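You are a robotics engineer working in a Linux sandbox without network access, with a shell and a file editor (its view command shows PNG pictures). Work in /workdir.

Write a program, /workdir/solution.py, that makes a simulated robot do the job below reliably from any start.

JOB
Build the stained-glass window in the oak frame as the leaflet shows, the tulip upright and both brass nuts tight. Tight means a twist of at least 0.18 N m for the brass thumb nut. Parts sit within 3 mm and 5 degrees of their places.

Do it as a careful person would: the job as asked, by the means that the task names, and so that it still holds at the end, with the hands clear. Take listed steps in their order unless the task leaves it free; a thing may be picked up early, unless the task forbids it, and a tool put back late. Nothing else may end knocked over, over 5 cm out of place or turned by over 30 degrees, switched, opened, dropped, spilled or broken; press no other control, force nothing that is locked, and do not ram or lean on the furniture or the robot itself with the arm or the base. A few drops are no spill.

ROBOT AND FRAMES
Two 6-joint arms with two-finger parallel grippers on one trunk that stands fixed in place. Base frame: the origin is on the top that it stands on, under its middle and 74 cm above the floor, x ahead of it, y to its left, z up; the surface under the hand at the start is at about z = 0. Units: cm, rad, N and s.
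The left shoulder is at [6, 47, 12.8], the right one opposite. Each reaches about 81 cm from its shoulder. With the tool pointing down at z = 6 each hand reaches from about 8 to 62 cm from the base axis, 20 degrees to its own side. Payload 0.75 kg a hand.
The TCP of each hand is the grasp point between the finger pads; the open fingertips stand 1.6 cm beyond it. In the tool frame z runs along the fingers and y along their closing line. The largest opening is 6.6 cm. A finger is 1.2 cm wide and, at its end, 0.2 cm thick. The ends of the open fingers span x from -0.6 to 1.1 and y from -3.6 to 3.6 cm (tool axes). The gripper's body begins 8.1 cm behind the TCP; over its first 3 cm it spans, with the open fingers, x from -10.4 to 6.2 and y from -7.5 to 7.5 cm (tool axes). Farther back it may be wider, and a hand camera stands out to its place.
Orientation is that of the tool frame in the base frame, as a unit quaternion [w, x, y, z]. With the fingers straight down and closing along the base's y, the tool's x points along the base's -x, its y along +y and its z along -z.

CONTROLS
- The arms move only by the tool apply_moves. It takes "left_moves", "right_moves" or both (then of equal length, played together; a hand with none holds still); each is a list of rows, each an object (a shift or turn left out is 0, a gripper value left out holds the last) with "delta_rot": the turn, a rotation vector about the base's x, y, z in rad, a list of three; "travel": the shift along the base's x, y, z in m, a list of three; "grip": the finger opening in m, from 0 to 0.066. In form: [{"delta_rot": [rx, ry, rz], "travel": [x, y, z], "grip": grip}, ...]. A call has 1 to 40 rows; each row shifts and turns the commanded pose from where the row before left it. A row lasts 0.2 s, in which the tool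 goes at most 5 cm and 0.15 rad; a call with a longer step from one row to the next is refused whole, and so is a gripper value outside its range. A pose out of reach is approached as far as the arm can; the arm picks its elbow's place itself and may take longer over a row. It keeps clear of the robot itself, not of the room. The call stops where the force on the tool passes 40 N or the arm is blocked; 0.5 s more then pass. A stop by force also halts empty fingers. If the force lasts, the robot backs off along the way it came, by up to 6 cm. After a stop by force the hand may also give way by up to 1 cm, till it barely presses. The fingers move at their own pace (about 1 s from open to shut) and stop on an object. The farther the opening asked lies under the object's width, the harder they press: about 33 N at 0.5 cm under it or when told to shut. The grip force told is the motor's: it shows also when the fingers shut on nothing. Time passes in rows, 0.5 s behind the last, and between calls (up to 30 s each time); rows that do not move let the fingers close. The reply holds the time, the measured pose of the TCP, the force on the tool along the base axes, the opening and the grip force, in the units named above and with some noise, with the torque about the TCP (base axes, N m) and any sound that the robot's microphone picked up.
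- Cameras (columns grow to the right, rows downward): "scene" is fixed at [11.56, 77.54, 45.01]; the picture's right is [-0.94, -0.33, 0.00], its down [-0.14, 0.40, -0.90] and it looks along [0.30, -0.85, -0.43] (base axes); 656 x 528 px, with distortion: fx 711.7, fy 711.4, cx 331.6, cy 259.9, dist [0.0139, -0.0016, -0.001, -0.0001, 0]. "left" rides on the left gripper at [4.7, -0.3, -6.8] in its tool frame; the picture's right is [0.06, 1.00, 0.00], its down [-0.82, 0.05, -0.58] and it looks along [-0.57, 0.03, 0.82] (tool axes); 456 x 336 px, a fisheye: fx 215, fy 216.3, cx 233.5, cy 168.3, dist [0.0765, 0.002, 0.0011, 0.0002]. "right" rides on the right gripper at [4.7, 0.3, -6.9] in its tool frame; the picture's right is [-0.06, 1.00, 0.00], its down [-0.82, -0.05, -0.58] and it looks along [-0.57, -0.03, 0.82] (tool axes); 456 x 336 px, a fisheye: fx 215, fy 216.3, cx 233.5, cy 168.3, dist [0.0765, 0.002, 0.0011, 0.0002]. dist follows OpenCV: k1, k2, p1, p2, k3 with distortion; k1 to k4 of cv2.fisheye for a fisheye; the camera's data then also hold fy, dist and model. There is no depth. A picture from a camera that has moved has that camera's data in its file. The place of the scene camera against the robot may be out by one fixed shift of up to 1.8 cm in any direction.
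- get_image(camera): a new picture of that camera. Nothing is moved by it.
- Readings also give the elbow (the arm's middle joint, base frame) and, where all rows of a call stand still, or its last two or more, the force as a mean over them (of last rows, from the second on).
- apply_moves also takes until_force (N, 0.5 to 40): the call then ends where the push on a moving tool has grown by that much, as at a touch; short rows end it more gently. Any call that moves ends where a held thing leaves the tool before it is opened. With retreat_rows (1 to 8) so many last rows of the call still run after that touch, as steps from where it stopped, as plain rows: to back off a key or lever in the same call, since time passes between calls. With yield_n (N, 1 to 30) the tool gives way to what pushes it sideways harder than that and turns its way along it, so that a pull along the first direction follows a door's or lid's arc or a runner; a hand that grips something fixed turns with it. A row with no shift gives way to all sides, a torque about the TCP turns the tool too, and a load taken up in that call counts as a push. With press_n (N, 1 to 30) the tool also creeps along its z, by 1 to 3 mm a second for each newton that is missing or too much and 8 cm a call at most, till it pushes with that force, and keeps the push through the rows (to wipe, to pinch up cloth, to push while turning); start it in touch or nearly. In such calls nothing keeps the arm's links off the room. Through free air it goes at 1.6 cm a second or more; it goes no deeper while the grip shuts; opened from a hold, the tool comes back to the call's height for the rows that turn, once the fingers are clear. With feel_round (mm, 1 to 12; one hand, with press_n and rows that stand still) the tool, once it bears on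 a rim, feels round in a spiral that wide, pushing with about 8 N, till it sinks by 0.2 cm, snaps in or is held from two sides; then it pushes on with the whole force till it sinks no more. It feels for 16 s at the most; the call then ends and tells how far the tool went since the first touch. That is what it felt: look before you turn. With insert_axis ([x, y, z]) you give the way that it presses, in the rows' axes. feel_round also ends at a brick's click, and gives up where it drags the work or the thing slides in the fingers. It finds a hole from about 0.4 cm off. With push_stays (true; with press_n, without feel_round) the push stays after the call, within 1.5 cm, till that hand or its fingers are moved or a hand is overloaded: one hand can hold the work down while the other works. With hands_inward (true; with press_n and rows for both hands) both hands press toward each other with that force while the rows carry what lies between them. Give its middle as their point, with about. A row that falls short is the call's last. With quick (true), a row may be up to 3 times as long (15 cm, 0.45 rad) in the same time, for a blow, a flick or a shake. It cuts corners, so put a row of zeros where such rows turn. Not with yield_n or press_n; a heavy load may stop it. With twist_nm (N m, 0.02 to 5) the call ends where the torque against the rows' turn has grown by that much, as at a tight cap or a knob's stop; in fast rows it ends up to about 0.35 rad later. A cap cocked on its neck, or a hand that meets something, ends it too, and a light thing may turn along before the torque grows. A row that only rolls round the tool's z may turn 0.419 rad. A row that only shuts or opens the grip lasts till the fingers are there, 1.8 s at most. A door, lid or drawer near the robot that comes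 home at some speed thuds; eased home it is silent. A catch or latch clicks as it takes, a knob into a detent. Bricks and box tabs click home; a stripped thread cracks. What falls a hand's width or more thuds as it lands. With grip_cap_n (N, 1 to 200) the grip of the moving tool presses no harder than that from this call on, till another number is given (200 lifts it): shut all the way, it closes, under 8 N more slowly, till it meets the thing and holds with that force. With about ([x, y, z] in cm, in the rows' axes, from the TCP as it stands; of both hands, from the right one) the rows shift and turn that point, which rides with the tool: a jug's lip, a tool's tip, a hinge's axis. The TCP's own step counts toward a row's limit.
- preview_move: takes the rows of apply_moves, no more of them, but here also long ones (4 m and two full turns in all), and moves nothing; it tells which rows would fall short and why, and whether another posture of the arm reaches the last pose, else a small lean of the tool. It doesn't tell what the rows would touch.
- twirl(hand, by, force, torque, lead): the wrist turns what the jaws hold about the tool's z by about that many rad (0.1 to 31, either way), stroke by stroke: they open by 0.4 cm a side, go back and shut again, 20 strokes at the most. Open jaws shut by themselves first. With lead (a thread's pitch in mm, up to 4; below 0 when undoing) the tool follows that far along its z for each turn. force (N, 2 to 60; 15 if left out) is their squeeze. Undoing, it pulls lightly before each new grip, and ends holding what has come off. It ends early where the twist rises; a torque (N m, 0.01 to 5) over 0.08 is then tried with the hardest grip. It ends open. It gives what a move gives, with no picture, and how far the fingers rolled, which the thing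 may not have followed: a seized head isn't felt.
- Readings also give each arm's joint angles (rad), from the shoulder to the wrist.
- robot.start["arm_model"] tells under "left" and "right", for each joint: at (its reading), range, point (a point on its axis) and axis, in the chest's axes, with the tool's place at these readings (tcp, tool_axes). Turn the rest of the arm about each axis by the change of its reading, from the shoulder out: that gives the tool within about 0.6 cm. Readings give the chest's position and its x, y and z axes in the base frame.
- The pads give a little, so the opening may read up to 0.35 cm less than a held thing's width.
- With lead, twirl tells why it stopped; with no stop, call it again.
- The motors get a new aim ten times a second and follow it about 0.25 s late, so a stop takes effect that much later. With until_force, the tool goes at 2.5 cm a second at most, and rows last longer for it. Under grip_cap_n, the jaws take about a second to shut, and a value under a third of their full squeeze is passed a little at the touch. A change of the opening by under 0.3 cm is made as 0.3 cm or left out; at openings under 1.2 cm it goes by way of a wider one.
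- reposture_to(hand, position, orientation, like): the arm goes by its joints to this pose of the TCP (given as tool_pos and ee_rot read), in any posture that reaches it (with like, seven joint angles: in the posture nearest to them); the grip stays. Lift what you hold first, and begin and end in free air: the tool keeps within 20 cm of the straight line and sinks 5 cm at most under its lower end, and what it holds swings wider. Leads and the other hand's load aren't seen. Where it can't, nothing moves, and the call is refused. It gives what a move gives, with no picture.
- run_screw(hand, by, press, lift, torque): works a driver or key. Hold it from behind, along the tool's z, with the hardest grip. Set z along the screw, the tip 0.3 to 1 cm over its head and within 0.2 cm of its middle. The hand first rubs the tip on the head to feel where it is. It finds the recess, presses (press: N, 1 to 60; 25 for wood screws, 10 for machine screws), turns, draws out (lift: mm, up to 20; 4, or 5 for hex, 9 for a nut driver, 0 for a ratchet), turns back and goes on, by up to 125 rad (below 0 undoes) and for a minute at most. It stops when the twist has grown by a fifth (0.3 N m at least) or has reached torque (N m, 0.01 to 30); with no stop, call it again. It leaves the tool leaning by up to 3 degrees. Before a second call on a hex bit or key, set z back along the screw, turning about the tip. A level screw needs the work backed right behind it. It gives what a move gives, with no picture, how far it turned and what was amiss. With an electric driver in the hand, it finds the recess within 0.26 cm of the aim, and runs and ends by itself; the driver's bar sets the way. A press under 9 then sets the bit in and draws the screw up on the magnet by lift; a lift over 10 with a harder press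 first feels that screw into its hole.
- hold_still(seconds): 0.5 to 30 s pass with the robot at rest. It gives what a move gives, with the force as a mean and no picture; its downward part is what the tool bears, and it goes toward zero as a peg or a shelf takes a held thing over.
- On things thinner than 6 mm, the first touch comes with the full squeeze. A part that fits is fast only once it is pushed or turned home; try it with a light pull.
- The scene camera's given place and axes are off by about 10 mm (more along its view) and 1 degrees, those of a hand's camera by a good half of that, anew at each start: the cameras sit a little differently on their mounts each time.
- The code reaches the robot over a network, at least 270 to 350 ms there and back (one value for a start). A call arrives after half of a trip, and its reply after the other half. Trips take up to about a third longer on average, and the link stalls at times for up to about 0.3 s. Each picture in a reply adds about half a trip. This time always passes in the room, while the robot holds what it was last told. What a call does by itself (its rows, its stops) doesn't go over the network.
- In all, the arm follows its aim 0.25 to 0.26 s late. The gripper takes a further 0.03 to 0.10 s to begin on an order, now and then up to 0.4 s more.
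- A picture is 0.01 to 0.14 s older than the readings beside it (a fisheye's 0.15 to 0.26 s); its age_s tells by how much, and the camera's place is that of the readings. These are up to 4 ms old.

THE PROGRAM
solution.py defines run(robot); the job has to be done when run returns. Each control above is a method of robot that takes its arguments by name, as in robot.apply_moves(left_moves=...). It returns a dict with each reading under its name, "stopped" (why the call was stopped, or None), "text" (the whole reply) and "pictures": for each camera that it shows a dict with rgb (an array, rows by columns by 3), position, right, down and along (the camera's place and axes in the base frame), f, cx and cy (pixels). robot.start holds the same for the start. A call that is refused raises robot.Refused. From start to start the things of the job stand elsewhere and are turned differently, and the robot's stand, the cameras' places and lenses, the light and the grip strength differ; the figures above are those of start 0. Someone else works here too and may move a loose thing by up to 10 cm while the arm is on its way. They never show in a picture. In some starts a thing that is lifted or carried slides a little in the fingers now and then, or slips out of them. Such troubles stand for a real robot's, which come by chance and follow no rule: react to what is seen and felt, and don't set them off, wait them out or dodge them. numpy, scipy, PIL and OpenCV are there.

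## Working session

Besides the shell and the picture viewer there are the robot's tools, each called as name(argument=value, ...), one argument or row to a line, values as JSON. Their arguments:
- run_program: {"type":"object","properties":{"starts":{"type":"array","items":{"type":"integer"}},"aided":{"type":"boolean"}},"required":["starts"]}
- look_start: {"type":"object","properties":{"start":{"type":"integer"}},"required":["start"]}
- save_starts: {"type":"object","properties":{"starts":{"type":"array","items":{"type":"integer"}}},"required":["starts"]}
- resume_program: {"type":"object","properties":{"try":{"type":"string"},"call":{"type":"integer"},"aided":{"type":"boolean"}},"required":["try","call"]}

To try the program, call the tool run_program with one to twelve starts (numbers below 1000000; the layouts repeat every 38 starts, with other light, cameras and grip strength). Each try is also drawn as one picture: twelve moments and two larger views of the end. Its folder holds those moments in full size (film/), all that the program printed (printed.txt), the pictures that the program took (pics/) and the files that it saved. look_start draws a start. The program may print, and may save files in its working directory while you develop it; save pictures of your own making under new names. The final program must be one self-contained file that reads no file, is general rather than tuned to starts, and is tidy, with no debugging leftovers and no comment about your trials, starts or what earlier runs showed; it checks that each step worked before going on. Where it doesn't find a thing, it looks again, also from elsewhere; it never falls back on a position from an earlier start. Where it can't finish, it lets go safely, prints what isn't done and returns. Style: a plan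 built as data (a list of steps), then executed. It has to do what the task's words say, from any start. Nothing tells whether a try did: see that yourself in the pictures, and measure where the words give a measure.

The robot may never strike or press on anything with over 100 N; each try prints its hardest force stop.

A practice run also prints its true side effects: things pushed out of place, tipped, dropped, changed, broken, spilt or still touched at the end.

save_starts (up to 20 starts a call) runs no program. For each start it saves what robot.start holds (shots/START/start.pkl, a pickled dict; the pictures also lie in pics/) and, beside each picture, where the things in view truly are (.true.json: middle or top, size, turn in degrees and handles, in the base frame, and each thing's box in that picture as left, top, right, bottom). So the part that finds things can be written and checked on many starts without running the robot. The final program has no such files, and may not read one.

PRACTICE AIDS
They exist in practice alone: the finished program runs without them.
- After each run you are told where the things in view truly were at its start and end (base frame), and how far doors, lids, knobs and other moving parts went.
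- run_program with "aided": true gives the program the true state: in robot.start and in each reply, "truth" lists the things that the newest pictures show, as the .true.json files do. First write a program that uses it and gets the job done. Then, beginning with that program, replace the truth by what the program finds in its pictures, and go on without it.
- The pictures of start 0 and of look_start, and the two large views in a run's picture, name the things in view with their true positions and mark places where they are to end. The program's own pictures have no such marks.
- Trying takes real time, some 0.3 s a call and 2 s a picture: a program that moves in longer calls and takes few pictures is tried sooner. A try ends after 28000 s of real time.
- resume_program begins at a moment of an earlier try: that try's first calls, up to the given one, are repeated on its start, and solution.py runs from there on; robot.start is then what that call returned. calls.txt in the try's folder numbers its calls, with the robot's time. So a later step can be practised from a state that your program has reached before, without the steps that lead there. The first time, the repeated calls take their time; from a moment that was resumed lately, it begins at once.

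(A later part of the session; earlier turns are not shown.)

```bash
cd /workdir; cat src/30_vision.py src/35_kinds.py src/40_world.py
```

```text
# ---------------------------------------------------------------- pictures

# Material, then mean and deviation of (log red/green, log blue/green, log green) against the table's.
COLOURS = (
    (TABLE, (0.00, 0.00, 0.00), (0.035, 0.045, 0.25)),
    (TABLE, (0.02, -0.03, -0.45), (0.04, 0.06, 0.25)),
    (OAK, (0.37, -0.22, 0.05), (0.06, 0.09, 0.22)),
    (OAK, (0.47, -0.38, -0.35), (0.06, 0.10, 0.28)),
    (OAK, (0.58, -0.52, -0.90), (0.08, 0.13, 0.35)),
    (PLY, (0.25, -0.08, 0.22), (0.05, 0.07, 0.18)),
    (PLY, (0.35, -0.20, -0.10), (0.06, 0.09, 0.25)),
    (PLY, (0.48, -0.38, -0.65), (0.08, 0.12, 0.30)),
    (LEAD, (0.13, 0.11, -0.45), (0.05, 0.06, 0.28)),
    (LEAD, (0.08, 0.03, -1.05), (0.06, 0.07, 0.30)),
    (LEAD, (0.23, -0.02, -0.85), (0.07, 0.08, 0.32)),
    (BRASS, (0.40, -0.75, -0.30), (0.10, 0.20, 0.40)),
    (BRASS, (0.20, -0.70, -0.55), (0.08, 0.24, 0.35)),
    (BRASS, (0.20, -0.35, 0.30), (0.07, 0.14, 0.18)),
    (BLACK, (0.15, 0.05, -1.45), (0.07, 0.09, 0.42)),
    (PAPER, (0.15, 0.06, 0.28), (0.045, 0.055, 0.22)),
    (GLASS, (0.04, 0.02, 0.12), (0.055, 0.06, 0.28)),
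)
COLOUR_LOW, COLOUR_STEP, COLOUR_BINS = np.array([-0.3, -1.4, -2.4]), np.array([0.02, 0.03, 0.1]), (56, 60, 32)


def colour_table():
    """How well each colour suits each material, from 0 to 255."""
    grid = np.indices(COLOUR_BINS).reshape(3, -1).T * COLOUR_STEP + COLOUR_LOW
    table = np.zeros((ANY + 1, len(grid)), np.float32)
    table[ANY] = 0.6
    for material, mean, deviation in COLOURS:
        table[material] = np.maximum(table[material], 1 / (1 + (norm((grid - mean) / deviation) / 2.3) ** 6))
    return (255 * table).astype(np.uint8)


SUITS = colour_table()


def log_colours(rgb):
    level = np.log(cv2.GaussianBlur(rgb.astype(np.float32), (0, 0), 0.7) + 10)
    return np.dstack([level[..., 0] - level[..., 1], level[..., 2] - level[..., 1], level[..., 1]])


def table_colour(rgb, known=None):
    """The table's colour in a picture: the greenest colour that is common there."""
    colours = log_colours(rgb)[::3, ::3].reshape(-1, 3)
    colours = colours[colours[:, 2] > 4.3]
    centre = known
    if known is None:
        centre = np.median(colours[colours[:, 0] <= np.percentile(colours[:, 0], 30)], 0)
    for _ in range(3):
        near = colours[norm((colours - centre) / (0.06, 0.09, 0.7)) < 1]
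        if len(near) < 500:
            break
        centre = np.median(near, 0)
    return centre


def gradients(image):
    """The products of a colour image's slopes along its columns and rows."""
    dx, dy = (cv2.Sobel(image, cv2.CV_32F, *order, scale=1 / 8) for order in ((1, 0), (0, 1)))
    return [np.einsum('ijk,ijk->ij', a, b) for a, b in ((dx, dx), (dx, dy), (dy, dy))]


def look_up(image, pixels):
    pixels = pixels.astype(np.float32)
    return cv2.remap(image, pixels[..., 0], pixels[..., 1], cv2.INTER_LINEAR, borderMode=cv2.BORDER_REPLICATE)


class View:
    """A fisheye picture, with where its camera stood and what is thought to be in it."""

    def __init__(self, picture, table):
        self.rgb, self.table = picture['rgb'], table
        self.size = np.array(self.rgb.shape[1::-1])
        self.focal = np.array([picture['f'], picture['fy']])
        self.centre = np.array([picture['cx'], picture['cy']])
        self.bend = np.r_[np.array(picture['dist'])[::-1], 1.0]
        self.pose, self.robot_parts = np.eye(4), []
        self.arm = self.joints = self.opening = self.other = None

    def project(self, points):
        """Pixels of points in the camera's frame."""
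        radius = np.hypot(points[..., 0], points[..., 1]) + 1e-9
        angle = np.arctan2(radius, points[..., 2])
        return points[..., :2] * (angle * np.polyval(self.bend, angle ** 2) / radius)[..., None] * self.focal + self.centre

    def pixels(self, points):
        return self.project(carry(invert(self.pose), points))

    def rays(self, pixels):
        flat = (pixels - self.centre) / self.focal
        radius = angle = norm(flat) + 1e-9
        for _ in range(6):
            angle = radius / np.polyval(self.bend, angle ** 2)
        return np.c_[flat * (np.sin(angle) / radius)[:, None], np.cos(angle)] @ self.pose[:3, :3].T

    def shows(self, pixels, border=4):
        return ((pixels > border) & (pixels < self.size - 1 - border)).all(-1) & (norm(pixels - self.centre) < 250)

    @functools.lru_cache(3)
    def colours(self):
        return log_colours(self.rgb) - self.table.astype(np.float32)

    @functools.lru_cache(4)
    def tones(self):
        return cv2.GaussianBlur(self.rgb.astype(np.float32), (0, 0), 0.5)

    @functools.lru_cache(18)
    def materials(self, blur):
        """For each material a map of how well the pixels suit it."""
        if blur:
            return np.array([cv2.GaussianBlur(layer, (0, 0), blur) for layer in self.materials(0)])
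        bins = np.rint((self.colours() - COLOUR_LOW) / COLOUR_STEP).astype(int)
        return SUITS[:, np.ravel_multi_index(tuple(bins.transpose(2, 0, 1)), COLOUR_BINS, mode='clip')]

    @functools.lru_cache(18)
    def edges(self, blur):
        """For eight directions a map of the edges that run across them."""
        if blur:
            return np.array([cv2.convertScaleAbs(cv2.GaussianBlur(layer, (0, 0), blur), alpha=1 + 0.25 * blur)
                             for layer in self.edges(0)])
        xx, xy, yy = gradients(cv2.GaussianBlur(22 * np.sqrt(self.tones() + 8), (0, 0), 0.7))
        angles = np.arange(8, dtype=np.float32)[:, None, None] * np.float32(np.pi / 8)
        cos, sin = np.cos(angles), np.sin(angles)
        across = np.sqrt(np.abs(cos * cos * xx + 2 * cos * sin * xy + sin * sin * yy))
        clear = np.maximum(across - 1.5 * np.roll(across, 4, 0) - 1, 0)
        return (255 * clear / (clear + 6)).astype(np.uint8)

    def cast(self, rays, scene):
        """What each ray meets first: its depth, its index in the scene (or -1), material and normal."""
        origin = self.pose[:3, 3]
        depth = np.where(rays[:, 2] < -1e-3, -origin[2] / np.minimum(rays[:, 2], -1e-3), 1e3)
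        spot = origin + rays * depth[:, None]
        material = np.where((spot[:, 0] > 0) & (spot[:, 0] < 64) & (np.abs(spot[:, 1] + 10) < 49), TABLE, ANY)
        owner, normal = np.full(len(rays), -1), np.tile(Z, (len(rays), 1))
        for number, (shape, place) in enumerate(scene):
            which, hit, plane = shape.cast(carry(invert(place), origin), rays @ place[:3, :3], depth)
            depth[which], owner[which], material[which] = hit, number, shape.paint[plane]
            normal[which] = shape.planes[plane, :3] @ place[:3, :3].T
        return depth, owner, material, normal


class Outline:
    """The edge points of a shape that a view should show, with the materials on their two sides."""

    def __init__(self, view, shape, place, others, wanted=None, gap=3.5):
        self.view, self.place = view, place
        relative = invert(view.pose) @ place
        sight = shape.points - invert(relative)[:3, 3]
        distance = norm(sight)
        facing = np.einsum('nij,nj->ni', shape.sides, sight) < 0
        scale = view.focal[0] * norm(np.cross(shape.tangents, sight)) / distance ** 2
        use = np.where(shape.soft, facing[:, 0] != facing[:, 1], facing.any(1)) & (shape.spacing * scale > gap)
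        use &= view.shows(view.project(carry(relative, shape.points)))
        if wanted is not None:
            use &= wanted(shape.points)
        index = np.flatnonzero(use)
        self.points, self.tangents = shape.points[index], shape.tangents[index]
        pixels, normals = self.projected(place)
        probes = np.concatenate([pixels, pixels - 1.4 * normals, pixels + 1.4 * normals])
        depth, owner, material, normal = (a.reshape(3, len(index), *a.shape[1:]) for a in
                                          view.cast(view.rays(probes), [(shape, place)] + others + view.robot_parts))
        distance = distance[index]
        seen = (depth[0] > distance - 0.06) & (owner[1:] == 0).any(0)
        seen &= ~((owner[1:] > 0) & (depth[1:] < distance - 0.8)).any(0)
        distinct = material[1] != material[2]
        bent = np.einsum('ni,ni->n', normal[1], normal[2]) < 0.9
        seen &= distinct | bent | (np.abs(depth[1] - depth[2]) > 1.0)
        weight = np.where(distinct, 1.0, np.where(bent, 0.45, 0.2))
        weight *= np.where(carry(place, self.points)[:, 2] < 0.15, 0.4, 1.0)
        self.points, self.tangents, self.weight = self.points[seen], self.tangents[seen], weight[seen]
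        self.left, self.right, self.index = material[1, seen], material[2, seen], index[seen]
        self.edge = shape.edge[self.index]

    def projected(self, place):
        relative = invert(self.view.pose) @ place
        pixels = self.view.project(carry(relative, self.points))
        along = unit(self.view.project(carry(relative, self.points + 0.01 * self.tangents)) - pixels)
        return pixels, along[:, ::-1] * (-1, 1)

    def slopes(self, place):
        """How the pixels move with a twist of the shape."""
        relative = invert(self.view.pose) @ place
        moves = np.concatenate([np.broadcast_to(np.eye(3), (len(self.points), 3, 3)),
                                np.cross(np.eye(3), self.points[:, None])], 1)
        moved = self.view.project(carry(relative, self.points[:, None] + 1e-4 * moves))
        return ((moved - self.view.project(carry(relative, self.points))[:, None]) / 1e-4).transpose(0, 2, 1)

    def rate(self, place, twists, blur):
        """A rough mark for how well each of many twists of the shape suits the picture."""
        pick = slice(None, None, len(self.points) // 220 + 1)
        pixels, normals = (a[pick] for a in self.projected(place))
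        moved = pixels + (twists @ self.slopes(place)[pick].reshape(-1, 6).T).reshape(len(twists), -1, 2)
        width, height = self.view.size

        def read(maps, layer, offset):
            at = np.rint(moved + offset * normals).astype(np.int32)
            index = (layer * height + at[..., 1].clip(0, height - 1)) * width + at[..., 0].clip(0, width - 1)
            return maps.ravel()[index] * np.float32(1 / 255)

        materials, left, right, reach = self.view.materials(blur), self.left[pick], self.right[pick], 1 + blur
        direction = np.rint(np.arctan2(normals[:, 1], normals[:, 0]) * 8 / np.pi).astype(int) % 8
        on_left, on_right = read(materials, left, -reach), read(materials, right, reach)
        mark = read(self.view.edges(blur), direction, 0) * (0.4 + on_left * on_right) + 0.3 * (on_left + on_right)
        mark -= 0.25 * (left != right) * (read(materials, left, reach) + read(materials, right, -reach))
        return mark @ self.weight[pick] * pick.step

    def measure(self, place, reach):
        """For each point: how far off the picture's edge lies, how clear it is, and the slope of that offset."""
        pixels, normals = self.projected(place)
        steps = np.arange(-reach - 2, reach + 2.01, 0.5)
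        line = pixels[:, None] + steps[:, None] * normals[:, None]
        along = normals[:, None, ::-1] * (-1.3, 1.3)
        tones = sum(look_up(self.view.tones(), line + k * along) for k in (-1, 0, 1)) / 3
        contrast = norm(tones[:, 5:-3] - tones[:, 3:-5])
        width, height = self.view.size
        at = np.rint(line).astype(int).clip(0, (width - 1, height - 1))
        suits = [self.view.materials(0)[side[:, None], at[..., 1], at[..., 0]] / 255 for side in (self.left, self.right)]
        support = np.sqrt((0.15 + 0.85 * np.maximum(suits[0][:, :-8], suits[0][:, 1:-7]))
                          * (0.15 + 0.85 * np.maximum(suits[1][:, 8:], suits[1][:, 7:-1])))
        strength = contrast * 11 / np.sqrt(tones[:, 4:-4].mean(2) + 8)
        steps, clear = steps[4:-4], support * np.maximum(strength - 2, 0) / (strength + 6)
        peak = np.zeros(contrast.shape, bool)
        peak[:, 1:-1] = (contrast[:, 1:-1] >= contrast[:, :-2]) & (contrast[:, 1:-1] > contrast[:, 2:])
        best = (peak * clear * np.exp(-0.5 * (steps / (0.7 * reach)) ** 2)).argmax(1).clip(1, len(steps) - 2)
        rows = np.arange(len(best))
        before, top, after = (contrast[rows, best + k] for k in (-1, 0, 1))
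        offset = steps[best] + 0.25 * np.clip((before - after) / (before - 2 * top + after - 1e-6), -1, 1)
        return offset, (peak * clear)[rows, best], np.einsum('ni,nij->nj', normals, self.slopes(place))


Fit = namedtuple('Fit', 'place information pull quality amount')
LEAST_DOUBT = spread(*[0.002] * 3, *[0.01] * 3)
MODEL_DOUBT = spread(*[0.012] * 3, *[0.03] * 3)


def outlines_of(views, shape, place, others, wanted=None):
    outlines = [Outline(view, shape, place, others, wanted) for view in views]
    return [outline for outline in outlines if len(outline.points) > 3]


def search(outlines, place, covariance, offset):
    """The twist that suits the pictures best, by ever narrower random trials about the prior's `offset`."""
    slopes = np.concatenate([outline.slopes(place) for outline in outlines])
    firmness = np.linalg.inv(covariance)
    twist, doubt = np.zeros(6), covariance * 1.5
    for _ in range(7):
        reach = np.sqrt(np.einsum('nij,jk,nik->n', slopes, doubt, slopes).mean())
        blur = 5.0 if reach > 14 else 2.5 if reach > 5 else 1.0
        trials = twist + RANDOM.standard_normal((500, 6)) @ np.linalg.cholesky(doubt).T
        trials[0] = twist
        marks = sum(outline.rate(place, trials, blur) for outline in outlines)
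        marks -= 0.4 * np.einsum('ni,ij,nj->n', trials - offset, firmness, trials - offset)
        best = trials[np.argsort(-marks)[:25]]
        twist, doubt = best[:12].mean(0), np.cov(best.T) * 1.3 + doubt * 0.04
        if reach < 1.2:
            break
    return twist


def fit(views, shape, expected, covariance, others, wanted=None):
    """Fits a shape to pictures, from its expected pose and the covariance of that (in its own frame)."""
    place, covariance = expected, covariance + LEAST_DOUBT
    outlines = outlines_of(views, shape, place, others, wanted)
    for share in (1.0, 0.2):
        if not outlines:
            break
        slopes = np.concatenate([outline.slopes(place) for outline in outlines])
        if np.einsum('nij,jk,nik->n', slopes, covariance * share, slopes).mean() < (1.0 if share == 1 else 8.0):
            break
        offset = twist_of(invert(place) @ expected)
        place = place @ twisted(search(outlines, place, covariance * share, offset * share))
        outlines = outlines_of(views, shape, place, others, wanted)
    if not outlines:
        return Fit(expected, np.zeros((6, 6)), np.zeros(6), 0.0, 0.0)
    firmness = np.linalg.inv(covariance)
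    weight = np.concatenate([outline.weight for outline in outlines])
    crowd = np.concatenate([np.bincount(outline.edge)[outline.edge] for outline in outlines])
    trust = weight / (0.2 ** 2 + 0.2 ** 2 * crowd)
    for reach, scale in ((3.0, 1.2), (2.5, 0.8), (2.0, 0.6), (2.0, 0.5)):
        offset, clear, slope = (np.concatenate(a) for a in zip(*[o.measure(place, reach) for o in outlines]))
        step, back = np.zeros(6), twist_of(invert(place) @ expected)
        for _ in range(3):
            strength = trust * clear / (1 + ((offset - slope @ step) / scale) ** 2)
            information = slope.T @ (strength[:, None] * slope)
            step = np.linalg.solve(information + firmness, slope.T @ (strength * offset) + firmness @ back)
        place = place @ twisted(step)
    offset = offset - slope @ step
    agree = np.minimum(clear / 0.5, 1) * np.exp(-0.5 * (offset / 0.7) ** 2)
    return Fit(place, information, slope.T @ (strength * offset), agree @ weight / weight.sum(), weight.sum())


# ---------------------------------------------------------------- the things of the job

# A thing rests in one of a few ways. Each gives its pose against the middle of its footprint, the
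# footprint's length, width and height, and how far the pose may be off that.
Rest = namedtuple('Rest', 'place footprint doubt')
Kind = namedtuple('Kind', 'name shape material rests')
FLAT = spread(0.9, 0.9, 0.01, 0.03, 0.03, 3.5)
HALF_TURN = turn(Z, np.pi)

FRAME = Kind('oak frame', Shape(frame_solids()), OAK, [Rest(np.eye(4), (26.0, 8.6, BASE_TOP), FLAT)])
RACK = Kind('pane rack', Shape(rack_solids()), PLY, [Rest(np.eye(4), (16.0, 22.0, BOARD_TOP), FLAT)])
BOARD = Kind('strip board', Shape(board_solids()), PLY,
             [Rest(place, (16.0, 25.0, BOARD_TOP), FLAT) for place in (np.eye(4), HALF_TURN)])
LEAFLET = Kind('leaflet', Shape(leaflet_solids(), 0.4), PAPER,
               [Rest(place @ shift(y=3.8), (42.0, 11.0, 8.0), spread(1.5, 2.0, 0.01, 0.03, 0.03, 4.0))
                for place in (np.eye(4), HALF_TURN)])
RAIL = Kind('top rail', Shape(rail_solids()), OAK,
            [Rest(shift(z=RAIL_LIP), (23.6, 2.4, 1.6), spread(0.6, 0.4, 0.4, 10, 2.5, 2.5))])
NUT = Kind('brass nut', Shape(nut_solids()), BRASS, [Rest(np.eye(4), (2.3, 2.3, 1.2), spread(0.4, 0.4, 0.2, 3, 3, 0.1))])
SHORT = Kind('short strip', Shape(short_solids()), LEAD,
             [Rest(shift(z=0.6), (5.6, 1.1, 0.8), spread(0.4, 0.3, 0.25, 5, 8, 5)),
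              Rest(shift(z=0.45) @ turn(X, np.pi / 2), (5.6, 1.1, 0.8), spread(0.4, 0.25, 0.3, 5, 5, 8))])
LONG = Kind('long strip', Shape(long_solids()), LEAD, [])
PANE = Kind('pane', Shape(pane_solids()), GLASS, [])


# ---------------------------------------------------------------- what is known

class Body:
    """Something with a pose against its parent, or against the base, and six places in the filter."""

    def __init__(self, slot, kind=None):
        self.slot, self.kind, self.parent, self.place = slot, kind, None, np.eye(4)
        self.name, self.found, self.built = kind and kind.name, False, False

    def world(self):
        return self.parent.world() @ self.place if self.parent else self.place

    def known(self):
        return self.parent.known() if self.parent else self.found

    def middle(self):
        return carry(self.world(), self.kind.shape.middle)

    def slope(self, size):
        """The twist, in the base frame, that each entry of the filter gives it."""
        result = self.parent.slope(size) if self.parent else np.zeros((6, size))
        result[:, self.slot] += adjoint(self.world())
        return result

    def correct(self, step):
        self.place = self.place @ twisted(step[self.slot])


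class Arm(Body):
    """An arm. Its joints are off their readings by fixed amounts; `place` is the rest of the tool's error."""

    OFFSET_DOUBT = np.diag((np.array([0.6, 0.4, 0.4, 2.3, 2.0, 2.3]) * DEG) ** 2)
    REST_DOUBT = spread(0.13, 0.13, 0.13, 0.2, 0.2, 0.2)

    def __init__(self, world, side, start):
        super().__init__(world.allot(self.REST_DOUBT))
        self.side, self.offset_slot, self.offsets = side, world.allot(self.OFFSET_DOUBT), np.zeros(6)
        self.joints = solve_joints(side, tool_reading(side, start))
        self.command, self.opening = self.joints.copy(), start[side + '_grip_width']
        self.mount = invert(tool_reading(side, start)) @ camera_pose(start['pictures'][side])
        self.camera = Body(world.allot(spread(0.55, 0.55, 0.55, 0.5, 0.5, 0.5)))
        self.camera.parent, self.camera.place = self, self.mount
        self.load, self.table, self.other, self.found = None, None, None, True

    def tool_at(self, joints):
        return tool_pose(self.side, joints + self.offsets) @ self.place

    def joints_for(self, tools):
        """The readings at which the tool truly has these poses."""
        return solve_joints(self.side, tools @ invert(self.place)) - self.offsets

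    def world(self):
        return self.tool_at(self.joints)

    def slope(self, size):
        result = super().slope(size)
        result[:, self.offset_slot] = joint_twists(link_poses(self.side, self.joints + self.offsets)[0])
        return result

    def correct(self, step):
        super().correct(step)
        self.offsets = self.offsets + step[self.offset_slot]

    def shapes(self, joints=None):
        """Its links and its hand, for the other arm to see and to keep clear of."""
        links = link_poses(self.side, (self.joints if joints is None else joints) + self.offsets)[0]
        return [(UPPER_SHAPE, links[UPPER]), (FORE_SHAPE, links[FORE]),
                (hand_shape(round(self.opening, 1)), links[TOOL] @ self.place)]


class World:
    """The arms and the things, with one covariance over the errors of them all."""

    def __init__(self, start):
        self.covariance, self.things = np.zeros((0, 0)), []
        self.arms = left, right = [Arm(self, side, start) for side in SHOULDERS]
        left.other, right.other = right, left
        self.room = room_shapes(unseen=True)

    def parts(self):
        return self.things + self.arms + [arm.camera for arm in self.arms]

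    def allot(self, covariance):
        self.covariance = block_diag(self.covariance, covariance)
        return slice(len(self.covariance) - 6, len(self.covariance))

    def add(self, kind, parent=None, place=np.eye(4), covariance=np.zeros((6, 6))):
        thing = Body(self.allot(covariance), kind)
        thing.parent, thing.place = parent, place
        self.things.append(thing)
        return thing

    def reset(self, thing, parent, place, covariance):
        """Sets a pose anew, forgetting what was known of it."""
        thing.parent, thing.place, thing.found = parent, place, True
        self.covariance[thing.slot], self.covariance[:, thing.slot] = 0, 0
        self.loosen(thing, covariance)

    def loosen(self, body, covariance):
        self.covariance[body.slot, body.slot] += covariance

    def slope(self, body, against=None):
        """How the filter's entries move a body against another, as a twist in its own frame."""
        size = len(self.covariance)
        return adjoint(invert(body.world())) @ (body.slope(size) - (against.slope(size) if against else 0))

    def doubt(self, body, against=None):
        slope = self.slope(body, against)
        return slope @ self.covariance @ slope.T

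    def attach(self, thing, parent):
        """Gives a thing another parent where it is."""
        change = np.eye(len(self.covariance))
        change[thing.slot] = self.slope(thing, parent)
        self.covariance = change @ self.covariance @ change.T
        thing.place, thing.parent = (invert(parent.world()) if parent else np.eye(4)) @ thing.world(), parent

    def arm_moved(self, arm, joints):
        """Takes a new reading; the farther the arm went, the less its last error tells."""
        way = norm(joints - arm.joints)
        kept = np.exp(-way / 6 - (way / 0.8) ** 2)
        arm.joints, arm.place = joints, twisted(kept * twist_of(arm.place))
        self.covariance[arm.slot] *= kept
        self.covariance[:, arm.slot] *= kept
        self.loosen(arm, (1 - kept ** 2) * arm.REST_DOUBT)

    def learn(self, body, camera, seen):
        """Takes in a fit of a body that a camera has seen."""
        relative, total = invert(camera.world()) @ seen.place, np.zeros(len(self.covariance))
        for _ in range(3):
            slope = self.slope(body, camera)
            link = self.covariance @ slope.T
            gain = link @ np.linalg.inv(np.eye(6) + seen.information @ (slope @ link + MODEL_DOUBT))
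            miss = twist_of(invert(body.world()) @ camera.world() @ relative) + slope @ total
            step = gain @ (seen.information @ miss + seen.pull) - total
            total += step
            for part in self.parts():
                part.correct(step)
            if np.abs(step).max() < 0.005:
                break
        self.covariance -= gain @ seen.information @ link.T
        self.covariance = (self.covariance + self.covariance.T) / 2

    def save(self):
        return self.covariance.copy(), [(part, dict(vars(part))) for part in self.parts()]

    def restore(self, state):
        self.covariance = state[0].copy()
        for part, values in state[1]:
            vars(part).update(values)

    def shapes(self, without=()):
        return [(thing.kind.shape, thing.world()) for thing in self.things if thing.known() and thing not in without]

    def obstacles(self, arm, without=()):
        return self.room + self.shapes((arm.load, *without)) + arm.other.shapes()
```

```bash
cd /workdir; cat src/45_clear.py src/50_motion.py src/55_eyes.py
```

```text
# ---------------------------------------------------------------- keeping clear

UPPER_SHAPE = Shape([box(3.0, 4.5, (0, 25), BLACK), box((-3.0, 9.0), 6.5, (25, 33.5), BLACK)], 1.0)
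FORE_SHAPE = Shape([box(3.2, 4.8, (-3, 20), BLACK), box(3.5, 3.8, (20, 33.5), BLACK)], 1.0)
ARM_BALLS = ((UPPER, [(0, 0, 17), (1.5, -3.3, 29.5), (1.5, 3.3, 29.5)], 5.2),
             (FORE, [(0, 0, z) for z in range(0, 31, 5)], 5.6))
ARM_RADII = np.concatenate([[radius] * len(centres) for _, centres, radius in ARM_BALLS])


def room_shapes(side_wall=-60.0, front_wall=66.0, neighbour=42.0, unseen=False):
    """The table, the walls, the trunk and the next kit; with `unseen`, also all that may stand on the table."""
    solids = [box(200, 200, (-50, 0), TABLE), box(200, (side_wall - 50, side_wall), 200, ANY),
              box((front_wall, front_wall + 50), 200, 200, ANY), box((20, 80), (neighbour, 90), (0, 17), ANY)]
    if unseen:
        solids += [box((12, 80), (-35, 45), (0, 22.5), ANY), box((48, 80), (-15, 45), (0, 27), ANY)]
    trunk = [(lathe([(5.5, 0), (5.5, 90)], BLACK, sides=12), np.eye(4))]
    trunk += [(lathe([(10.5, 0), (10.5, 8), (8.5, 16)], BLACK, sides=12), shift(*at[:2])) for at in SHOULDERS.values()]
    return [(Shape([solid], 20.0), np.eye(4)) for solid in solids] + [(Shape([s], 1.0), at) for s, at in trunk]


def separation(moving, places, fixed, cap):
    """The gap between two shapes, for many poses of the first in the frame of the second."""
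    gaps = fixed.gaps(carry(places, moving.corners), cap)
    centres = carry(places, moving.middle[None])[:, 0]
    reach = np.ptp(centres, axis=0) / 2 + norm(moving.half) + cap
    rim = fixed.rim[(np.abs(fixed.rim - (centres.min(0) + centres.max(0)) / 2) < reach).all(1)]
    return np.minimum(gaps, moving.gaps(carry(invert(places), rim), cap)) if len(rim) else gaps


def shape_clearance(moving, places, obstacles, cap):
    """The gap between a shape and the obstacles, for many poses of it, up to `cap`."""
    gaps, centres = np.full(len(places), float(cap)), carry(places, moving.middle[None])[:, 0]
    for shape, place in obstacles:
        back = invert(place)
        near = (shape.rough_distance(carry(back, centres)) < norm(moving.half) + cap) & (gaps > -0.3)
        if near.any():
            gaps[near] = np.minimum(gaps[near], separation(moving, back @ places[near], shape, cap))
    return gaps


def clearance(arm, joints, obstacles, opening=None, load=None, cap=3.0):
    """The gap between an arm and the obstacles for rows of readings; `load` is a shape and its pose in the hand."""
    links = link_poses(arm.side, joints + arm.offsets)
    balls = np.concatenate([carry(links[:, link], np.array(centres, float)) for link, centres, _ in ARM_BALLS], 1)
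    tools, hand = links[:, TOOL] @ arm.place, hand_shape(round(arm.opening if opening is None else opening, 1))
    gaps = shape_clearance(hand, tools, obstacles, cap)
    if load:
        gaps = np.minimum(gaps, shape_clearance(load[0], tools @ load[1], obstacles, cap))
    for shape, place in obstacles:
        if norm(place[:2, 3] - SHOULDERS[arm.side][:2]) > 0.01:
            gaps = np.minimum(gaps, shape.gaps(carry(invert(place), balls), cap, ARM_RADII))
    return gaps


JOINT_REACH = np.array([50.0, 45.0, 40.0, 22.0, 24.0, 12.0])


def way_between(a, b):
    """Roughly how far, in cm, the hand goes between two sets of joint angles."""
    return norm((a - b) * JOINT_REACH)


def find_path(arm, goal, obstacles, load=None, margin=2.5):
    """Joint angles that lead from the arm's posture to the goal, clear of the obstacles; or None."""
    ends = np.array([arm.joints, goal])
    end_gaps = clearance(arm, ends, obstacles, load=load, cap=margin)
    low, high = joint_limits(arm.side)

    def free_part(a, b):
        """The points from a toward b, as far as they are clear."""
        points = np.linspace(a, b, int(way_between(a, b) / 2.0) + 2)[1:]
        need = np.minimum(margin, (end_gaps - 0.2 + 0.12 * way_between(points[:, None], ends)).min(1))
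        for first in range(0, len(points), 24):
            part = slice(first, first + 24)
            blocked = clearance(arm, points[part], obstacles, load=load, cap=margin) < need[part] - 1e-6
            if blocked.any():
                return points[:first + blocked.argmax()], False
        return points, True

    def grow(tree, toward):
        nearest = min(tree, key=lambda branch: way_between(branch[-1], toward))
        points, whole = free_part(nearest[-1], toward)
        if len(points) > 1 or whole:
            tree += [nearest + [point] for point in points[::-1][0 if whole else 1::8][::-1]]
        return whole

    def straighten(path):
        for _ in range(10):
            dense = np.concatenate([np.linspace(a, b, 4, endpoint=False) for a, b in zip(path, path[1:])] + [path[-1:]])
            i, j = np.sort(RANDOM.integers(len(dense), size=2))
            if j // 4 > i // 4 and j % 4 + (j // 4 - i // 4 - 1) and free_part(dense[i], dense[j])[1]:
                path = path[:(i + 3) // 4] + [dense[i], dense[j]] + path[j // 4 + 1:]
        return path

    if free_part(*ends)[1]:
        return list(ends)
    trees = [[ends[0]]], [[ends[1]]]
    for attempt in range(150):
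        side, wide = attempt % 2, min(0.1 + attempt / 60, 1.0)
        sample = ends[side] + RANDOM.uniform(0, wide) * (ends[1 - side] - ends[side])
        sample += RANDOM.uniform(0.1, 0.9) * np.array([0, -0.8, 0, 0, -0.2, 0]) + RANDOM.normal(0, 0.7 * wide, 6)
        count = len(trees[side])
        grow(trees[side], sample.clip(low, high))
        if len(trees[side]) > count and grow(trees[1 - side], trees[side][-1][-1]):
            return straighten(trees[0][-1] + trees[1][-1][-2::-1])
    return None


# ---------------------------------------------------------------- moving

FRICTION = np.array([3.0, 10.0, 6.0, 5.0, 5.0, 5.0]) * 1e-3


def paced(side, points, step, spin):
    """Points along a dense path of joint angles, one for each row, that start and end gently."""
    tools = link_poses(side, points)[:, TOOL]
    turns = norm(Rotation.from_matrix(tools[1:, :3, :3] @ tools[:-1, :3, :3].swapaxes(1, 2)).as_rotvec())
    effort = np.max([norm(np.diff(tools[:, :3, 3], axis=0)) / step, turns / spin,
                     np.abs(np.diff(points, axis=0)).max(1) / (1.5 * spin)], 0)
    effort = np.r_[0, np.cumsum(effort + 1e-9)]
    speeds = np.r_[0.25, 0.65, np.ones(max(0, int(np.ceil(effort[-1] - 1.8)))), 0.65, 0.25]
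    marks = np.cumsum(speeds) / speeds.sum() * effort[-1]
    return np.array([np.interp(marks, effort, column) for column in points.T]).T


def straight(arm, start, end, count=12):
    """The readings along the straight way between two poses of the tool."""
    return arm.joints_for(np.array([blend(start, end, share) for share in np.linspace(0, 1, count)]))


class Driver:
    """Moves the arms, and makes up for the friction in their joints."""

    def __init__(self, robot, world):
        self.robot, self.world = robot, world

    def take(self, reply):
        for arm in self.world.arms:
            self.world.arm_moved(arm, solve_joints(arm.side, tool_reading(arm.side, reply)))
            arm.opening = reply[arm.side + '_grip_width']
        return reply

    def play(self, arm, rows, **options):
        """Plays rows, and tells whether they ran to their end."""
        for first in range(0, len(rows), 40):
            try:
                reply = self.take(self.robot.apply_moves(**{arm.side + '_moves': rows[first:first + 40]}, **options))
            except self.robot.Refused as refusal:
                raise Trouble(f'a move was refused: {refusal}')
            if reply['stopped'] or 'out of reach' in reply['text']:
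                arm.command = arm.joints.copy()
                return False
        return True

    def command(self, arm, commands, still=2, grip=None, **options):
        tools = link_poses(arm.side, np.r_[[arm.command], commands])[:, TOOL]
        rows = [{'travel': list((b[:3, 3] - a[:3, 3]) / 100), 'delta_rot': list(twist_of(b @ invert(a))[3:])}
                for a, b in zip(tools, tools[1:])] + [{} for _ in range(still)]
        if grip is not None:
            rows[0]['grip'] = grip / 100
        arm.command = commands[-1].copy()
        return self.play(arm, rows, **options)

    def follow(self, arm, joints, touching=False, **options):
        """Leads the readings through these rows of joint angles."""
        start, lead, commands = arm.joints, np.zeros(6), []
        for a, b in zip(np.r_[[start], joints], joints):
            lead = np.clip(lead + (b - a) / 0.0015, -1, 1)
            commands.append(b + FRICTION * lead)
        whole = self.command(arm, np.array(commands), **options)
        if whole and not touching:
            slid = (np.abs(lead) == 1) & (np.abs(arm.joints - start) > 0.002)
            arm.command += 0.6 * slid * (arm.joints + FRICTION * lead - arm.command)
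            arm.command = arm.command.clip(arm.joints - 1.5 * FRICTION, arm.joints + 1.5 * FRICTION)
        return whole

    def glide(self, arm, target, step=1.2, **options):
        """Moves the tool straight to a pose."""
        points = straight(arm, arm.world(), target)
        if joint_room(arm.side, points).min() < -0.06:
            raise Trouble('a pose is out of reach')
        return self.follow(arm, paced(arm.side, points, step, 0.06 * step), **options)

    def travel(self, arm, goal, without=(), **options):
        """Brings an arm to these readings, round whatever is in the way."""
        load = arm.load and (arm.load.kind.shape, arm.load.place)
        for _ in range(3):
            path = find_path(arm, goal, self.world.obstacles(arm, without), load)
            if path is None:
                break
            legs = [paced(arm.side, np.linspace(a, b, 30), 3.8, 0.12) for a, b in zip(path, path[1:])]
            if self.follow(arm, np.concatenate(legs), **options):
                return
        raise Trouble(f'the {arm.side} arm finds no way')

    def grip(self, arm, opening, **options):
        self.play(arm, [{'grip': opening / 100}, {}], **options)


# ---------------------------------------------------------------- looking

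class Ground:
    """The table from above, put together from several views, at some height over whatever things rest on."""

    CORNER, SIZE = np.array([-8.0, -76.0]), np.array([78.0, 126.0])

    def __init__(self, views, scene, height, material, cell):
        self.cell = cell
        grid = self.CORNER + cell * np.indices((self.SIZE / cell).astype(int)[::-1])[::-1].transpose(1, 2, 0)
        points = np.dstack([grid, support_height(scene, grid.reshape(-1, 2)).reshape(grid.shape[:2]) + height])
        total, self.weight = np.zeros((*grid.shape[:2], 4), np.float32), np.full(grid.shape[:2], 1e-6, np.float32)
        for view in views:
            pixels, sight = view.pixels(points), norm(points - view.pose[:3, 3])
            coarse = 4.0 * np.indices(view.size[::-1] // 4)[::-1].reshape(2, -1).T
            depth = view.cast(view.rays(coarse), view.robot_parts + scene)[0].reshape(view.size[::-1] // 4)
            free = look_up(cv2.erode(depth.astype(np.float32), np.ones((3, 3))), pixels / 4) > sight - 4
            weight = (view.shows(pixels) & free) * (view.pose[2, 3] / sight) ** 2 * (30 / sight) ** 3
            total += weight[..., None] * look_up(np.dstack([view.colours(), view.materials(0)[material]]), pixels)
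            self.weight += weight
        total /= self.weight[..., None]
        self.seen, self.points = self.weight > 0.01, points
        self.suits = np.where(self.seen, total[..., 3] / 255, 0.3).astype(np.float32)
        slopes = gradients(cv2.GaussianBlur(total[..., :3] * np.float32((3, 2, 1)), (0, 0), 0.8))
        inside = cv2.erode(self.seen.astype(np.uint8), np.ones((5, 5)))
        self.edges = [inside * part / (slopes[0] + slopes[2] + 0.05 ** 2) for part in slopes]

    def matches(self, length, width, count, wanted=None):
        """The poses at which a rectangle of the material suits it best, with their marks."""
        rim = min(0.6 + 0.15 * width, 2.0)
        reach = int((np.hypot(length, width) / 2 + 2 * rim) / self.cell)
        y, x = self.cell * (np.indices((2 * reach + 1,) * 2) - reach)
        angles = np.arange(0, np.pi, np.clip(0.7 * width / length, 3 * DEG, 6 * DEG if length > 3 else 45 * DEG))
        best, heading = np.full(self.suits.shape, -1, np.float32), np.zeros(self.suits.shape)
        for angle in angles:
            cos, sin = np.cos(angle), np.sin(angle)
            u, v = np.abs(cos * x + sin * y) - length / 2, np.abs(cos * y - sin * x) - width / 2
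            out = np.maximum(u, v)
            inside, ring, band = out < 0, (out > 0.3 * rim) & (out < 1.3 * rim), np.exp(-(out / (0.35 * rim)) ** 2)
            nx, ny = np.where(u > v, cos, -sin), np.where(u > v, sin, cos)
            kernels = [inside / inside.sum() - 0.6 * ring / ring.sum()]
            kernels += [0.8 * band / band.sum() * part for part in (nx * nx - 0.3, 2 * nx * ny, ny * ny - 0.3)]
            marks = sum(cv2.filter2D(layer, -1, kernel.astype(np.float32))
                        for layer, kernel in zip([self.suits] + self.edges, kernels))
            heading[marks > best] = angle
            best = np.maximum(best, marks)
        if wanted:
            best[~wanted(self.points)] = -1
        for _ in range(count):
            at = np.unravel_index(best.argmax(), best.shape)
            yield best[at], shift(*self.points[at][:2]) @ turn(Z, heading[at])
            best[norm(self.points[..., :2] - self.points[at][:2]) < 1.0 + 0.25 * length] = -1


def support_height(scene, spots):
    """The height of the table, or of the board or base on it, under these spots."""
    height = np.zeros(len(spots))
    for shape, place in scene:
        for kind in (FRAME, RACK, BOARD):
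            if shape is kind.shape:
                length, width, top = kind.rests[0].footprint
                local = carry(invert(place), np.c_[spots, height])[:, :2]
                height[(np.abs(local) < (length / 2, width / 2)).all(1)] = top
    return height


class Eyes:
    """Takes pictures and brings what they show into the filter."""

    def __init__(self, robot, world, driver):
        self.robot, self.world, self.driver = robot, world, driver

    def snap(self, arm, picture=None):
        picture = picture or self.robot.get_image(camera=arm.side)['pictures'][arm.side]
        self.world.arm_moved(arm, solve_joints(arm.side, camera_pose(picture) @ invert(arm.mount)))
        arm.table = table_colour(picture['rgb'], arm.table)
        view = View(picture, arm.table)
        view.arm, view.joints, view.opening, view.other = arm, arm.joints, arm.opening, arm.other.shapes()
        return self.aim(view)

    def aim(self, view):
        """Gives a view the pose that is now thought right for it."""
        tool = view.arm.tool_at(view.joints)
        view.pose = tool @ view.arm.camera.place
        view.robot_parts = [(finger_shape(round(view.opening, 1)), tool)] + view.other + self.world.room[-3:]
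        return view

    @contextlib.contextmanager
    def back_at(self, view):
        """Lets the filter go back to the posture in which a view was taken."""
        now = view.arm.joints
        self.world.arm_moved(view.arm, view.joints)
        yield self.aim(view)
        self.world.arm_moved(view.arm, now)

    def measure_fingers(self, view):
        """Learns from the fingers' outline how the camera sits on its mount."""
        arm = view.arm
        with self.back_at(view):
            view.robot_parts = []
            seen = fit([view], finger_shape(round(view.opening, 2)), arm.world(), self.world.doubt(arm, arm.camera), [],
                       lambda points: points[:, 2] > -2.3)
            if seen.quality > 0.6:
                self.world.learn(arm, arm.camera, seen._replace(information=seen.information / 3, pull=seen.pull / 3))
        return seen

    def measure(self, view, thing, enough=0.45):
        """Fits a thing to a view, and learns from that if it suits."""
        with self.back_at(view):
            seen = fit([view], thing.kind.shape, thing.world(), self.world.doubt(thing, view.arm.camera),
                       self.world.shapes([thing]))
            if seen.quality > enough and seen.amount > 6:
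                self.world.learn(thing, view.arm.camera, seen)
        return seen

    def best_views(self, views, thing, count):
        """The views that show most of a thing."""
        others = self.world.shapes([thing])
        amounts = [Outline(self.aim(view), thing.kind.shape, thing.world(), others).weight.sum() for view in views]
        return [views[i] for i in np.argsort(amounts)[::-1][:count] if amounts[i] > 6]

    def try_out(self, thing, place, covariance, views):
        """Supposes a thing to be about there. Gives how well the views bear that out, and the filter after them."""
        before = self.world.save()
        self.world.reset(thing, None, place, covariance)
        fits = []
        for view in self.best_views(views, thing, 3):
            fits.append(self.measure(view, thing, 0.3))
            if fits[0].quality < 0.3:
                break
        after = self.world.save()
        self.world.restore(before)
        return sum(seen.quality * seen.amount for seen in fits) / (sum(seen.amount for seen in fits) + 10), after

    def find(self, things, views, wanted=None, enough=0.42):
        """Looks for things of one kind in the views, and tells whether all were found."""
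        kind = things[0].kind
        for thing in things:
            thing.found = False
        scene, trials = self.world.shapes(), []
        for footprint in dict.fromkeys(rest.footprint for rest in kind.rests):
            length, width, height = footprint
            ground = Ground(list(map(self.aim, views)), scene, height, kind.material, 0.25 if width < 5 else 0.5)
            for mark, place in ground.matches(length, width, len(things) + 3, wanted):
                place[2, 3] = support_height(scene, place[None, :2, 3])[0]
                trials.append((mark, [(place @ rest.place, rest.doubt) for rest in kind.rests if rest.footprint == footprint]))
        trials.sort(key=lambda trial: -trial[0])
        self.log = []
        for thing in things:
            best = enough, None, None
            for number, (mark, guesses) in enumerate(trials):
                if mark < 0.25 or best[0] > 0.58:
                    break
                for place, doubt in guesses:
                    quality, state = self.try_out(thing, place, doubt, views)
                    self.log.append((mark, quality, place[:3, 3]))
                    best = max(best, (quality, state, number), key=lambda entry: entry[0])
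            if best[1] is None:
                return False
            self.world.restore(best[1])
            del trials[best[2]]
        return True

    def stances(self, arm, target, distance, rise, count=1500):
        """Random readings at which the camera shows a point above its fingers, and where it then stands."""
        heading, rise = RANDOM.uniform(0, 2 * np.pi, count), RANDOM.uniform(*rise, count) * DEG
        back = np.c_[np.cos(heading) * np.cos(rise), np.sin(heading) * np.cos(rise), np.sin(rise)]
        right = unit(np.cross(-back, Z))
        angles = np.c_[RANDOM.uniform(-np.pi, np.pi, count), RANDOM.uniform(-24, -14, count) * DEG]
        axes = np.stack([right, np.cross(-back, right), -back], -1) @ Rotation.from_euler('ZX', angles).as_matrix()
        places = target + back * RANDOM.uniform(*distance, (count, 1))
        joints = arm.joints_for(poses(axes, places) @ invert(arm.camera.place))
        usable = joint_room(arm.side, joints) > 0.05
        return joints[usable], places[usable]
```

```bash
cd /workdir/dev; for f in core.py replay.py rec.py fake.py build.py d1.py h_survey.py tr.py; do echo "### $f"; cat $f; done; ls ../runs
```

```text
### core.py
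"""loads the src modules into one namespace, plus drawing helpers"""
import glob,pickle,time,sys,os
os.environ.setdefault('OPENBLAS_NUM_THREADS','1')
for _f in sorted(glob.glob('/workdir/src/*.py')): exec(compile(open(_f).read(),_f,'exec'))
np.set_printoptions(precision=2,suppress=True,linewidth=200)
def rq(r,h):
    j=r[h+'_joint angles']; s=-1 if h=='left' else 1
    return np.array([s*j[0],j[1],j[3],s*j[4],j[5],s*j[6]])
def rpose(r,h):
    w,x,y,z=r[h+'_ee_rot']; return pose(Rotation.from_quat([x,y,z,w]).as_matrix(),r[h+'_tool_pos'])
def draw(view,items,others=(),s=2,txt='',crop=None):
    im=cv2.resize(np.ascontiguousarray(view.rgb[:,:,::-1]),None,fx=s,fy=s,interpolation=cv2.INTER_CUBIC)
    cols=[(255,0,255),(255,255,0),(0,0,255),(0,255,255),(255,0,0),(0,255,0)]
    for k,(sh,pl) in enumerate(items):
        rp=view.robot_parts;view.robot_parts=[p for p in rp if p[1] is not pl]
        o=Outline(view,sh,pl,[i for i in list(items)+list(others) if i[1] is not pl],gap=6/s);view.robot_parts=rp
        for u in o.projected(pl)[0]: cv2.circle(im,tuple(np.round(((u+.5)*s-.5)*8).astype(int).tolist()),6 if s<4 else 9,cols[k%6],-1,cv2.LINE_AA,3)
    if crop is not None:
        x,y,w,h=crop;x=int(np.clip(x-w/2,0,456-w));y=int(np.clip(y-h/2,0,336-h));im=im[y*s:(y+h)*s,x*s:(x+w)*s].copy()
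    cv2.putText(im,txt,(5,18),0,.55,(0,0,0),4);cv2.putText(im,txt,(5,18),0,.55,(255,255,255),1);return im
def sheet(ims,n,f='/workdir/tmp/s.png'):
    ims=list(ims)
    while len(ims)%n: ims.append(ims[0]*0)
    cv2.imwrite(f,np.vstack([np.hstack(ims[i:i+n]) for i in range(0,len(ims),n)]))
### replay.py
from core import *
from tr import truth
def records(run):
    out=[]
    with open(f'/workdir/runs/{run}/rec.pkl','rb') as f:
        while True:
            try: name,k,r=pickle.load(f)
            except Exception: return out
            out.append((name,k,r))
def unpack(p): return {**p,'rgb':cv2.imdecode(p['rgb'],1)}
def tp(t): return shift(*t['centre'][:2])@turn(Z,t['yaw']*DEG)
def survey_views(run,each=None):
    R=records(run);st=dict(R[0][2]);st['pictures']={c:unpack(p) for c,p in st['pictures'].items()}
    W=World(st);D=Driver(None,W);E=Eyes(None,W,D);V=[];A={a.side:a for a in W.arms}
    def got(v):
        V.append(v)
        if each: each(E,v)
    for a in W.arms: got(E.snap(a,st['pictures'][a.side]))
    for name,k,r in R[1:]:
        if name=='get_image': got(E.snap(A[k['camera']],unpack(r['pictures'][k['camera']])))
        else: D.take(r)
    return W,E,V
### rec.py
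import pickle,time
class Recorder:
    """logs calls (pictures as png) to rec.pkl"""
    def __init__(s,robot):
        s.r=robot;s.start=robot.start;s.Refused=robot.Refused;s.f=open('rec.pkl','wb');s.n=0;s.last=robot.start;s.put('start',{},robot.start);s.pics=0
    def put(s,name,k,r):
        r=dict(r)
        if r.get('pictures'): r['pictures']={c:{**p,'rgb':cv2.imencode('.png',p['rgb'])[1]} for c,p in r['pictures'].items() if c!='scene' or name!='start'}
        pickle.dump((name,k,r),s.f);s.f.flush()
    def __getattr__(s,name):
        def call(**k):
            r=getattr(s.r,name)(**k);s.n+=1;s.put(name,k,r)
            if name=='get_image': s.pics+=1
            elif name!='preview_move': s.last=r
            return r
        return call
### fake.py
"""a kinematic stand-in for the robot, for crash tests"""
class Fake:
    class Refused(Exception): pass
    def __init__(s,n):
        s.start=pickle.load(open(f'/workdir/shots/{n}/start.pkl','rb'));s.T={h:tool_reading(h,s.start) for h in SHOULDERS};s.g={h:6.6 for h in s.T};s.t=0
        s.M={h:invert(s.T[h])@camera_pose(s.start['pictures'][h]) for h in s.T}
    def reply(s):
        r=dict(stopped=None,text='',time=s.t)
        for h,T in s.T.items(): r[h+'_tool_pos']=T[:3,3].copy();r[h+'_ee_rot']=np.roll(Rotation.from_matrix(T[:3,:3]).as_quat(),1);r[h+'_grip_width']=s.g[h];r[h+'_ft_force']=np.zeros(3);r[h+'_wrist_torque']=np.zeros(3)
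        return r
    def apply_moves(s,**k):
        for h in s.T:
            for r in k.get(h+'_moves',[]):
                d=np.array(r.get('travel',[0,0,0]))*100;w=np.array(r.get('delta_rot',[0,0,0.]));assert norm(d)<=5 and norm(w)<=.15,(d,w)
                s.T[h]=pose(turn(w,1.)[:3,:3]@s.T[h][:3,:3],s.T[h][:3,3]+d);s.t+=.2
                if 'grip' in r: s.g[h]=r['grip']*100
        s.t+=.8;return s.reply()
    def get_image(s,camera):
        C=s.T[camera]@s.M[camera];s.t+=.5
        return {'pictures':{camera:{**s.start['pictures'][camera],'position':C[:3,3],'right':C[:3,0],'down':C[:3,1],'along':C[:3,2]}}}
### build.py
"""build.py [dev hook files...] -> solution.py"""
import glob,sys
s=''.join(open(f).read() for f in sorted(glob.glob('/workdir/src/*.py')))
for f in sys.argv[1:]: s+='\n\n'+open('/workdir/dev/'+f).read()
open('/workdir/solution.py','w').write(s);compile(s,'solution.py','exec');print(s.count('\n'),'lines')
### d1.py
from replay import *
import resource
NAMES={'brass nut':'brass thumb nut','short strip':'short lead strip','leaflet':'window leaflet','long strip':'long lead strip'}
def err(t,T):
    c=[x for x in T if x['name']==NAMES.get(t.name,t.name) or t.name=='pane' and x['name'].endswith(' pane')]
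    if not c: return t.middle()
    m=t.middle();x=min(c,key=lambda x:norm(m-x['centre']));P=t.world();y=np.arctan2(P[1,0],P[0,0])/DEG
    return f"{m-x['centre']} y{(y-x['yaw']+90)%180-90:.0f} tilt {np.arccos(min(1,abs(P[2,2])))/DEG:.0f}/{x['tilt']}"
for run in sys.argv[1:]:
    t0=time.process_time();run='010_start'+run;T=truth(int(run.split('start')[1])%38);W,E,V=survey_views(run);print(run)
    for v in V[:4]+V[7:9]: print('%.2f'%E.measure_fingers(v).quality,end=' ')
    for kind,n in((FRAME,1),(RACK,1),(BOARD,1),(LEAFLET,1),(RAIL,1),(NUT,2),(SHORT,3)):
        ts=[W.add(kind) for i in range(n)];t1=time.process_time()
        if kind is RACK: [W.add(PANE,ts[0],shift(x,y,BOARD_TOP),spread(.05,.03,.01,.3,.05,.3)) for x,y in RACK_PLACES]
        if kind is BOARD: [W.add(LONG,ts[0],shift(x,y,BOARD_TOP),spread(.03,.03,.01,.2,.2,1)) for x,y in HOLDER_PLACES]
        ok=E.find(ts,V)
        if ok and kind in(FRAME,RACK,BOARD):
            for v in E.best_views(V,ts[0],9)[3:]: E.measure(v,ts[0])
        print(kind.name,ok,'%.1fs'%(time.process_time()-t1),' '.join('%.2f/%.2f'%l[:2] for l in E.log),*[err(t,T) for t in ts if t.found],sep=' | ')
    print('cpu %.0f'%(time.process_time()-t0),resource.getrusage(0).ru_maxrss//1000,'MB')
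    sheet([draw(E.aim(v),W.shapes(),s=1,txt=str(i)) for i,v in enumerate(V)][1:],4)
### h_survey.py
def run(robot):
    robot=Recorder(robot);W=World(robot.start);Dr=Driver(robot,W);E=Eyes(robot,W,Dr);L,R=W.arms
    for arm,spots in ((L,[(30,22),(45,12),(32,-3),(18,5),(30,32)]),(R,[(30,-8),(48,-15),(45,-42),(25,-45),(12,-22),(28,-25)])):
        for x,y in spots+[None] if 0 else spots:
            t=time.process_time()
            J,P=E.stances(arm,np.array([x,y,0.]),(32,44),(62,89),3000)
            cost=norm(P-[x,y,0])*.5+norm(P[:,:2]-[x,y])*.7+way_between(J,arm.joints)*.15
            J=J[np.argsort(cost)[:150]];ok=clearance(arm,J,W.obstacles(arm))>2.5
            if not ok.any(): print('none',x,y);continue
            try: Dr.travel(arm,J[ok.argmax()])
            except Trouble as e: print(e,robot.last['text'][-600:]);continue
            E.snap(arm);print(arm.side[0],x,y,np.round((arm.joints-J[ok.argmax()])*1e3).astype(int),file=open('log.txt','a'))
        g=1 if arm is L else -1
        if arm is L: Dr.travel(arm,solve_joints(arm.side,shift(30,g*42,31)@turn(Z,-g*.3)@turn(Y,np.pi-.3)))
    print(robot.last['time'])
### tr.py
import json,glob,pickle,numpy as np
def truth(i):
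    out=[]
    for c in ['scene','left','right']:
        for t in json.load(open(f'/workdir/shots/{i}/pics/000_{c}.true.json'))['things']:
            if not any(o['name']==t['name'] and np.allclose(o['centre'],t['centre'],atol=.2) for o in out): out.append(t)
    return out
if __name__=='__main__':
  for i in range(38):
    T=truth(i)
    d=pickle.load(open(f'/workdir/shots/{i}/start.pkl','rb'))
    s=f'{i}: cam {np.round(d["pictures"]["scene"]["position"]).astype(int).tolist()} '
    for n,a in [('oak frame','F'),('long lead strip','L'),('short lead strip','S'),('top rail','R'),('brass thumb nut','N'),('tulip pane','T'),('window leaflet','W'),('strip board','B')]:
        for t in T:
            if t['name']==n: s+=f" {a}({t['centre'][0]:.0f},{t['centre'][1]:.0f}"+(f",{t['centre'][2]}" if a in 'SRN' else '')+(f";{t['yaw']:.0f}" if a!='N' else '')+(f",t{t['tilt']}" if t['tilt'] else '')+')'
    print(s)
002_start1
004_start0
005_start0
006_start0
006_start38
007_start0
007_start1
007_start10
007_start11
007_start13
007_start2
007_start3
007_start4
007_start5
007_start6
007_start7
007_start8
008_start0
008_start10
008_start13
008_start20
008_start27
008_start38
009_start0
009_start114
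009_start38
009_start76
010_start39
010_start43
010_start47
010_start50
010_start52
010_start58
010_start59
010_start63
010_start66
010_start69
```

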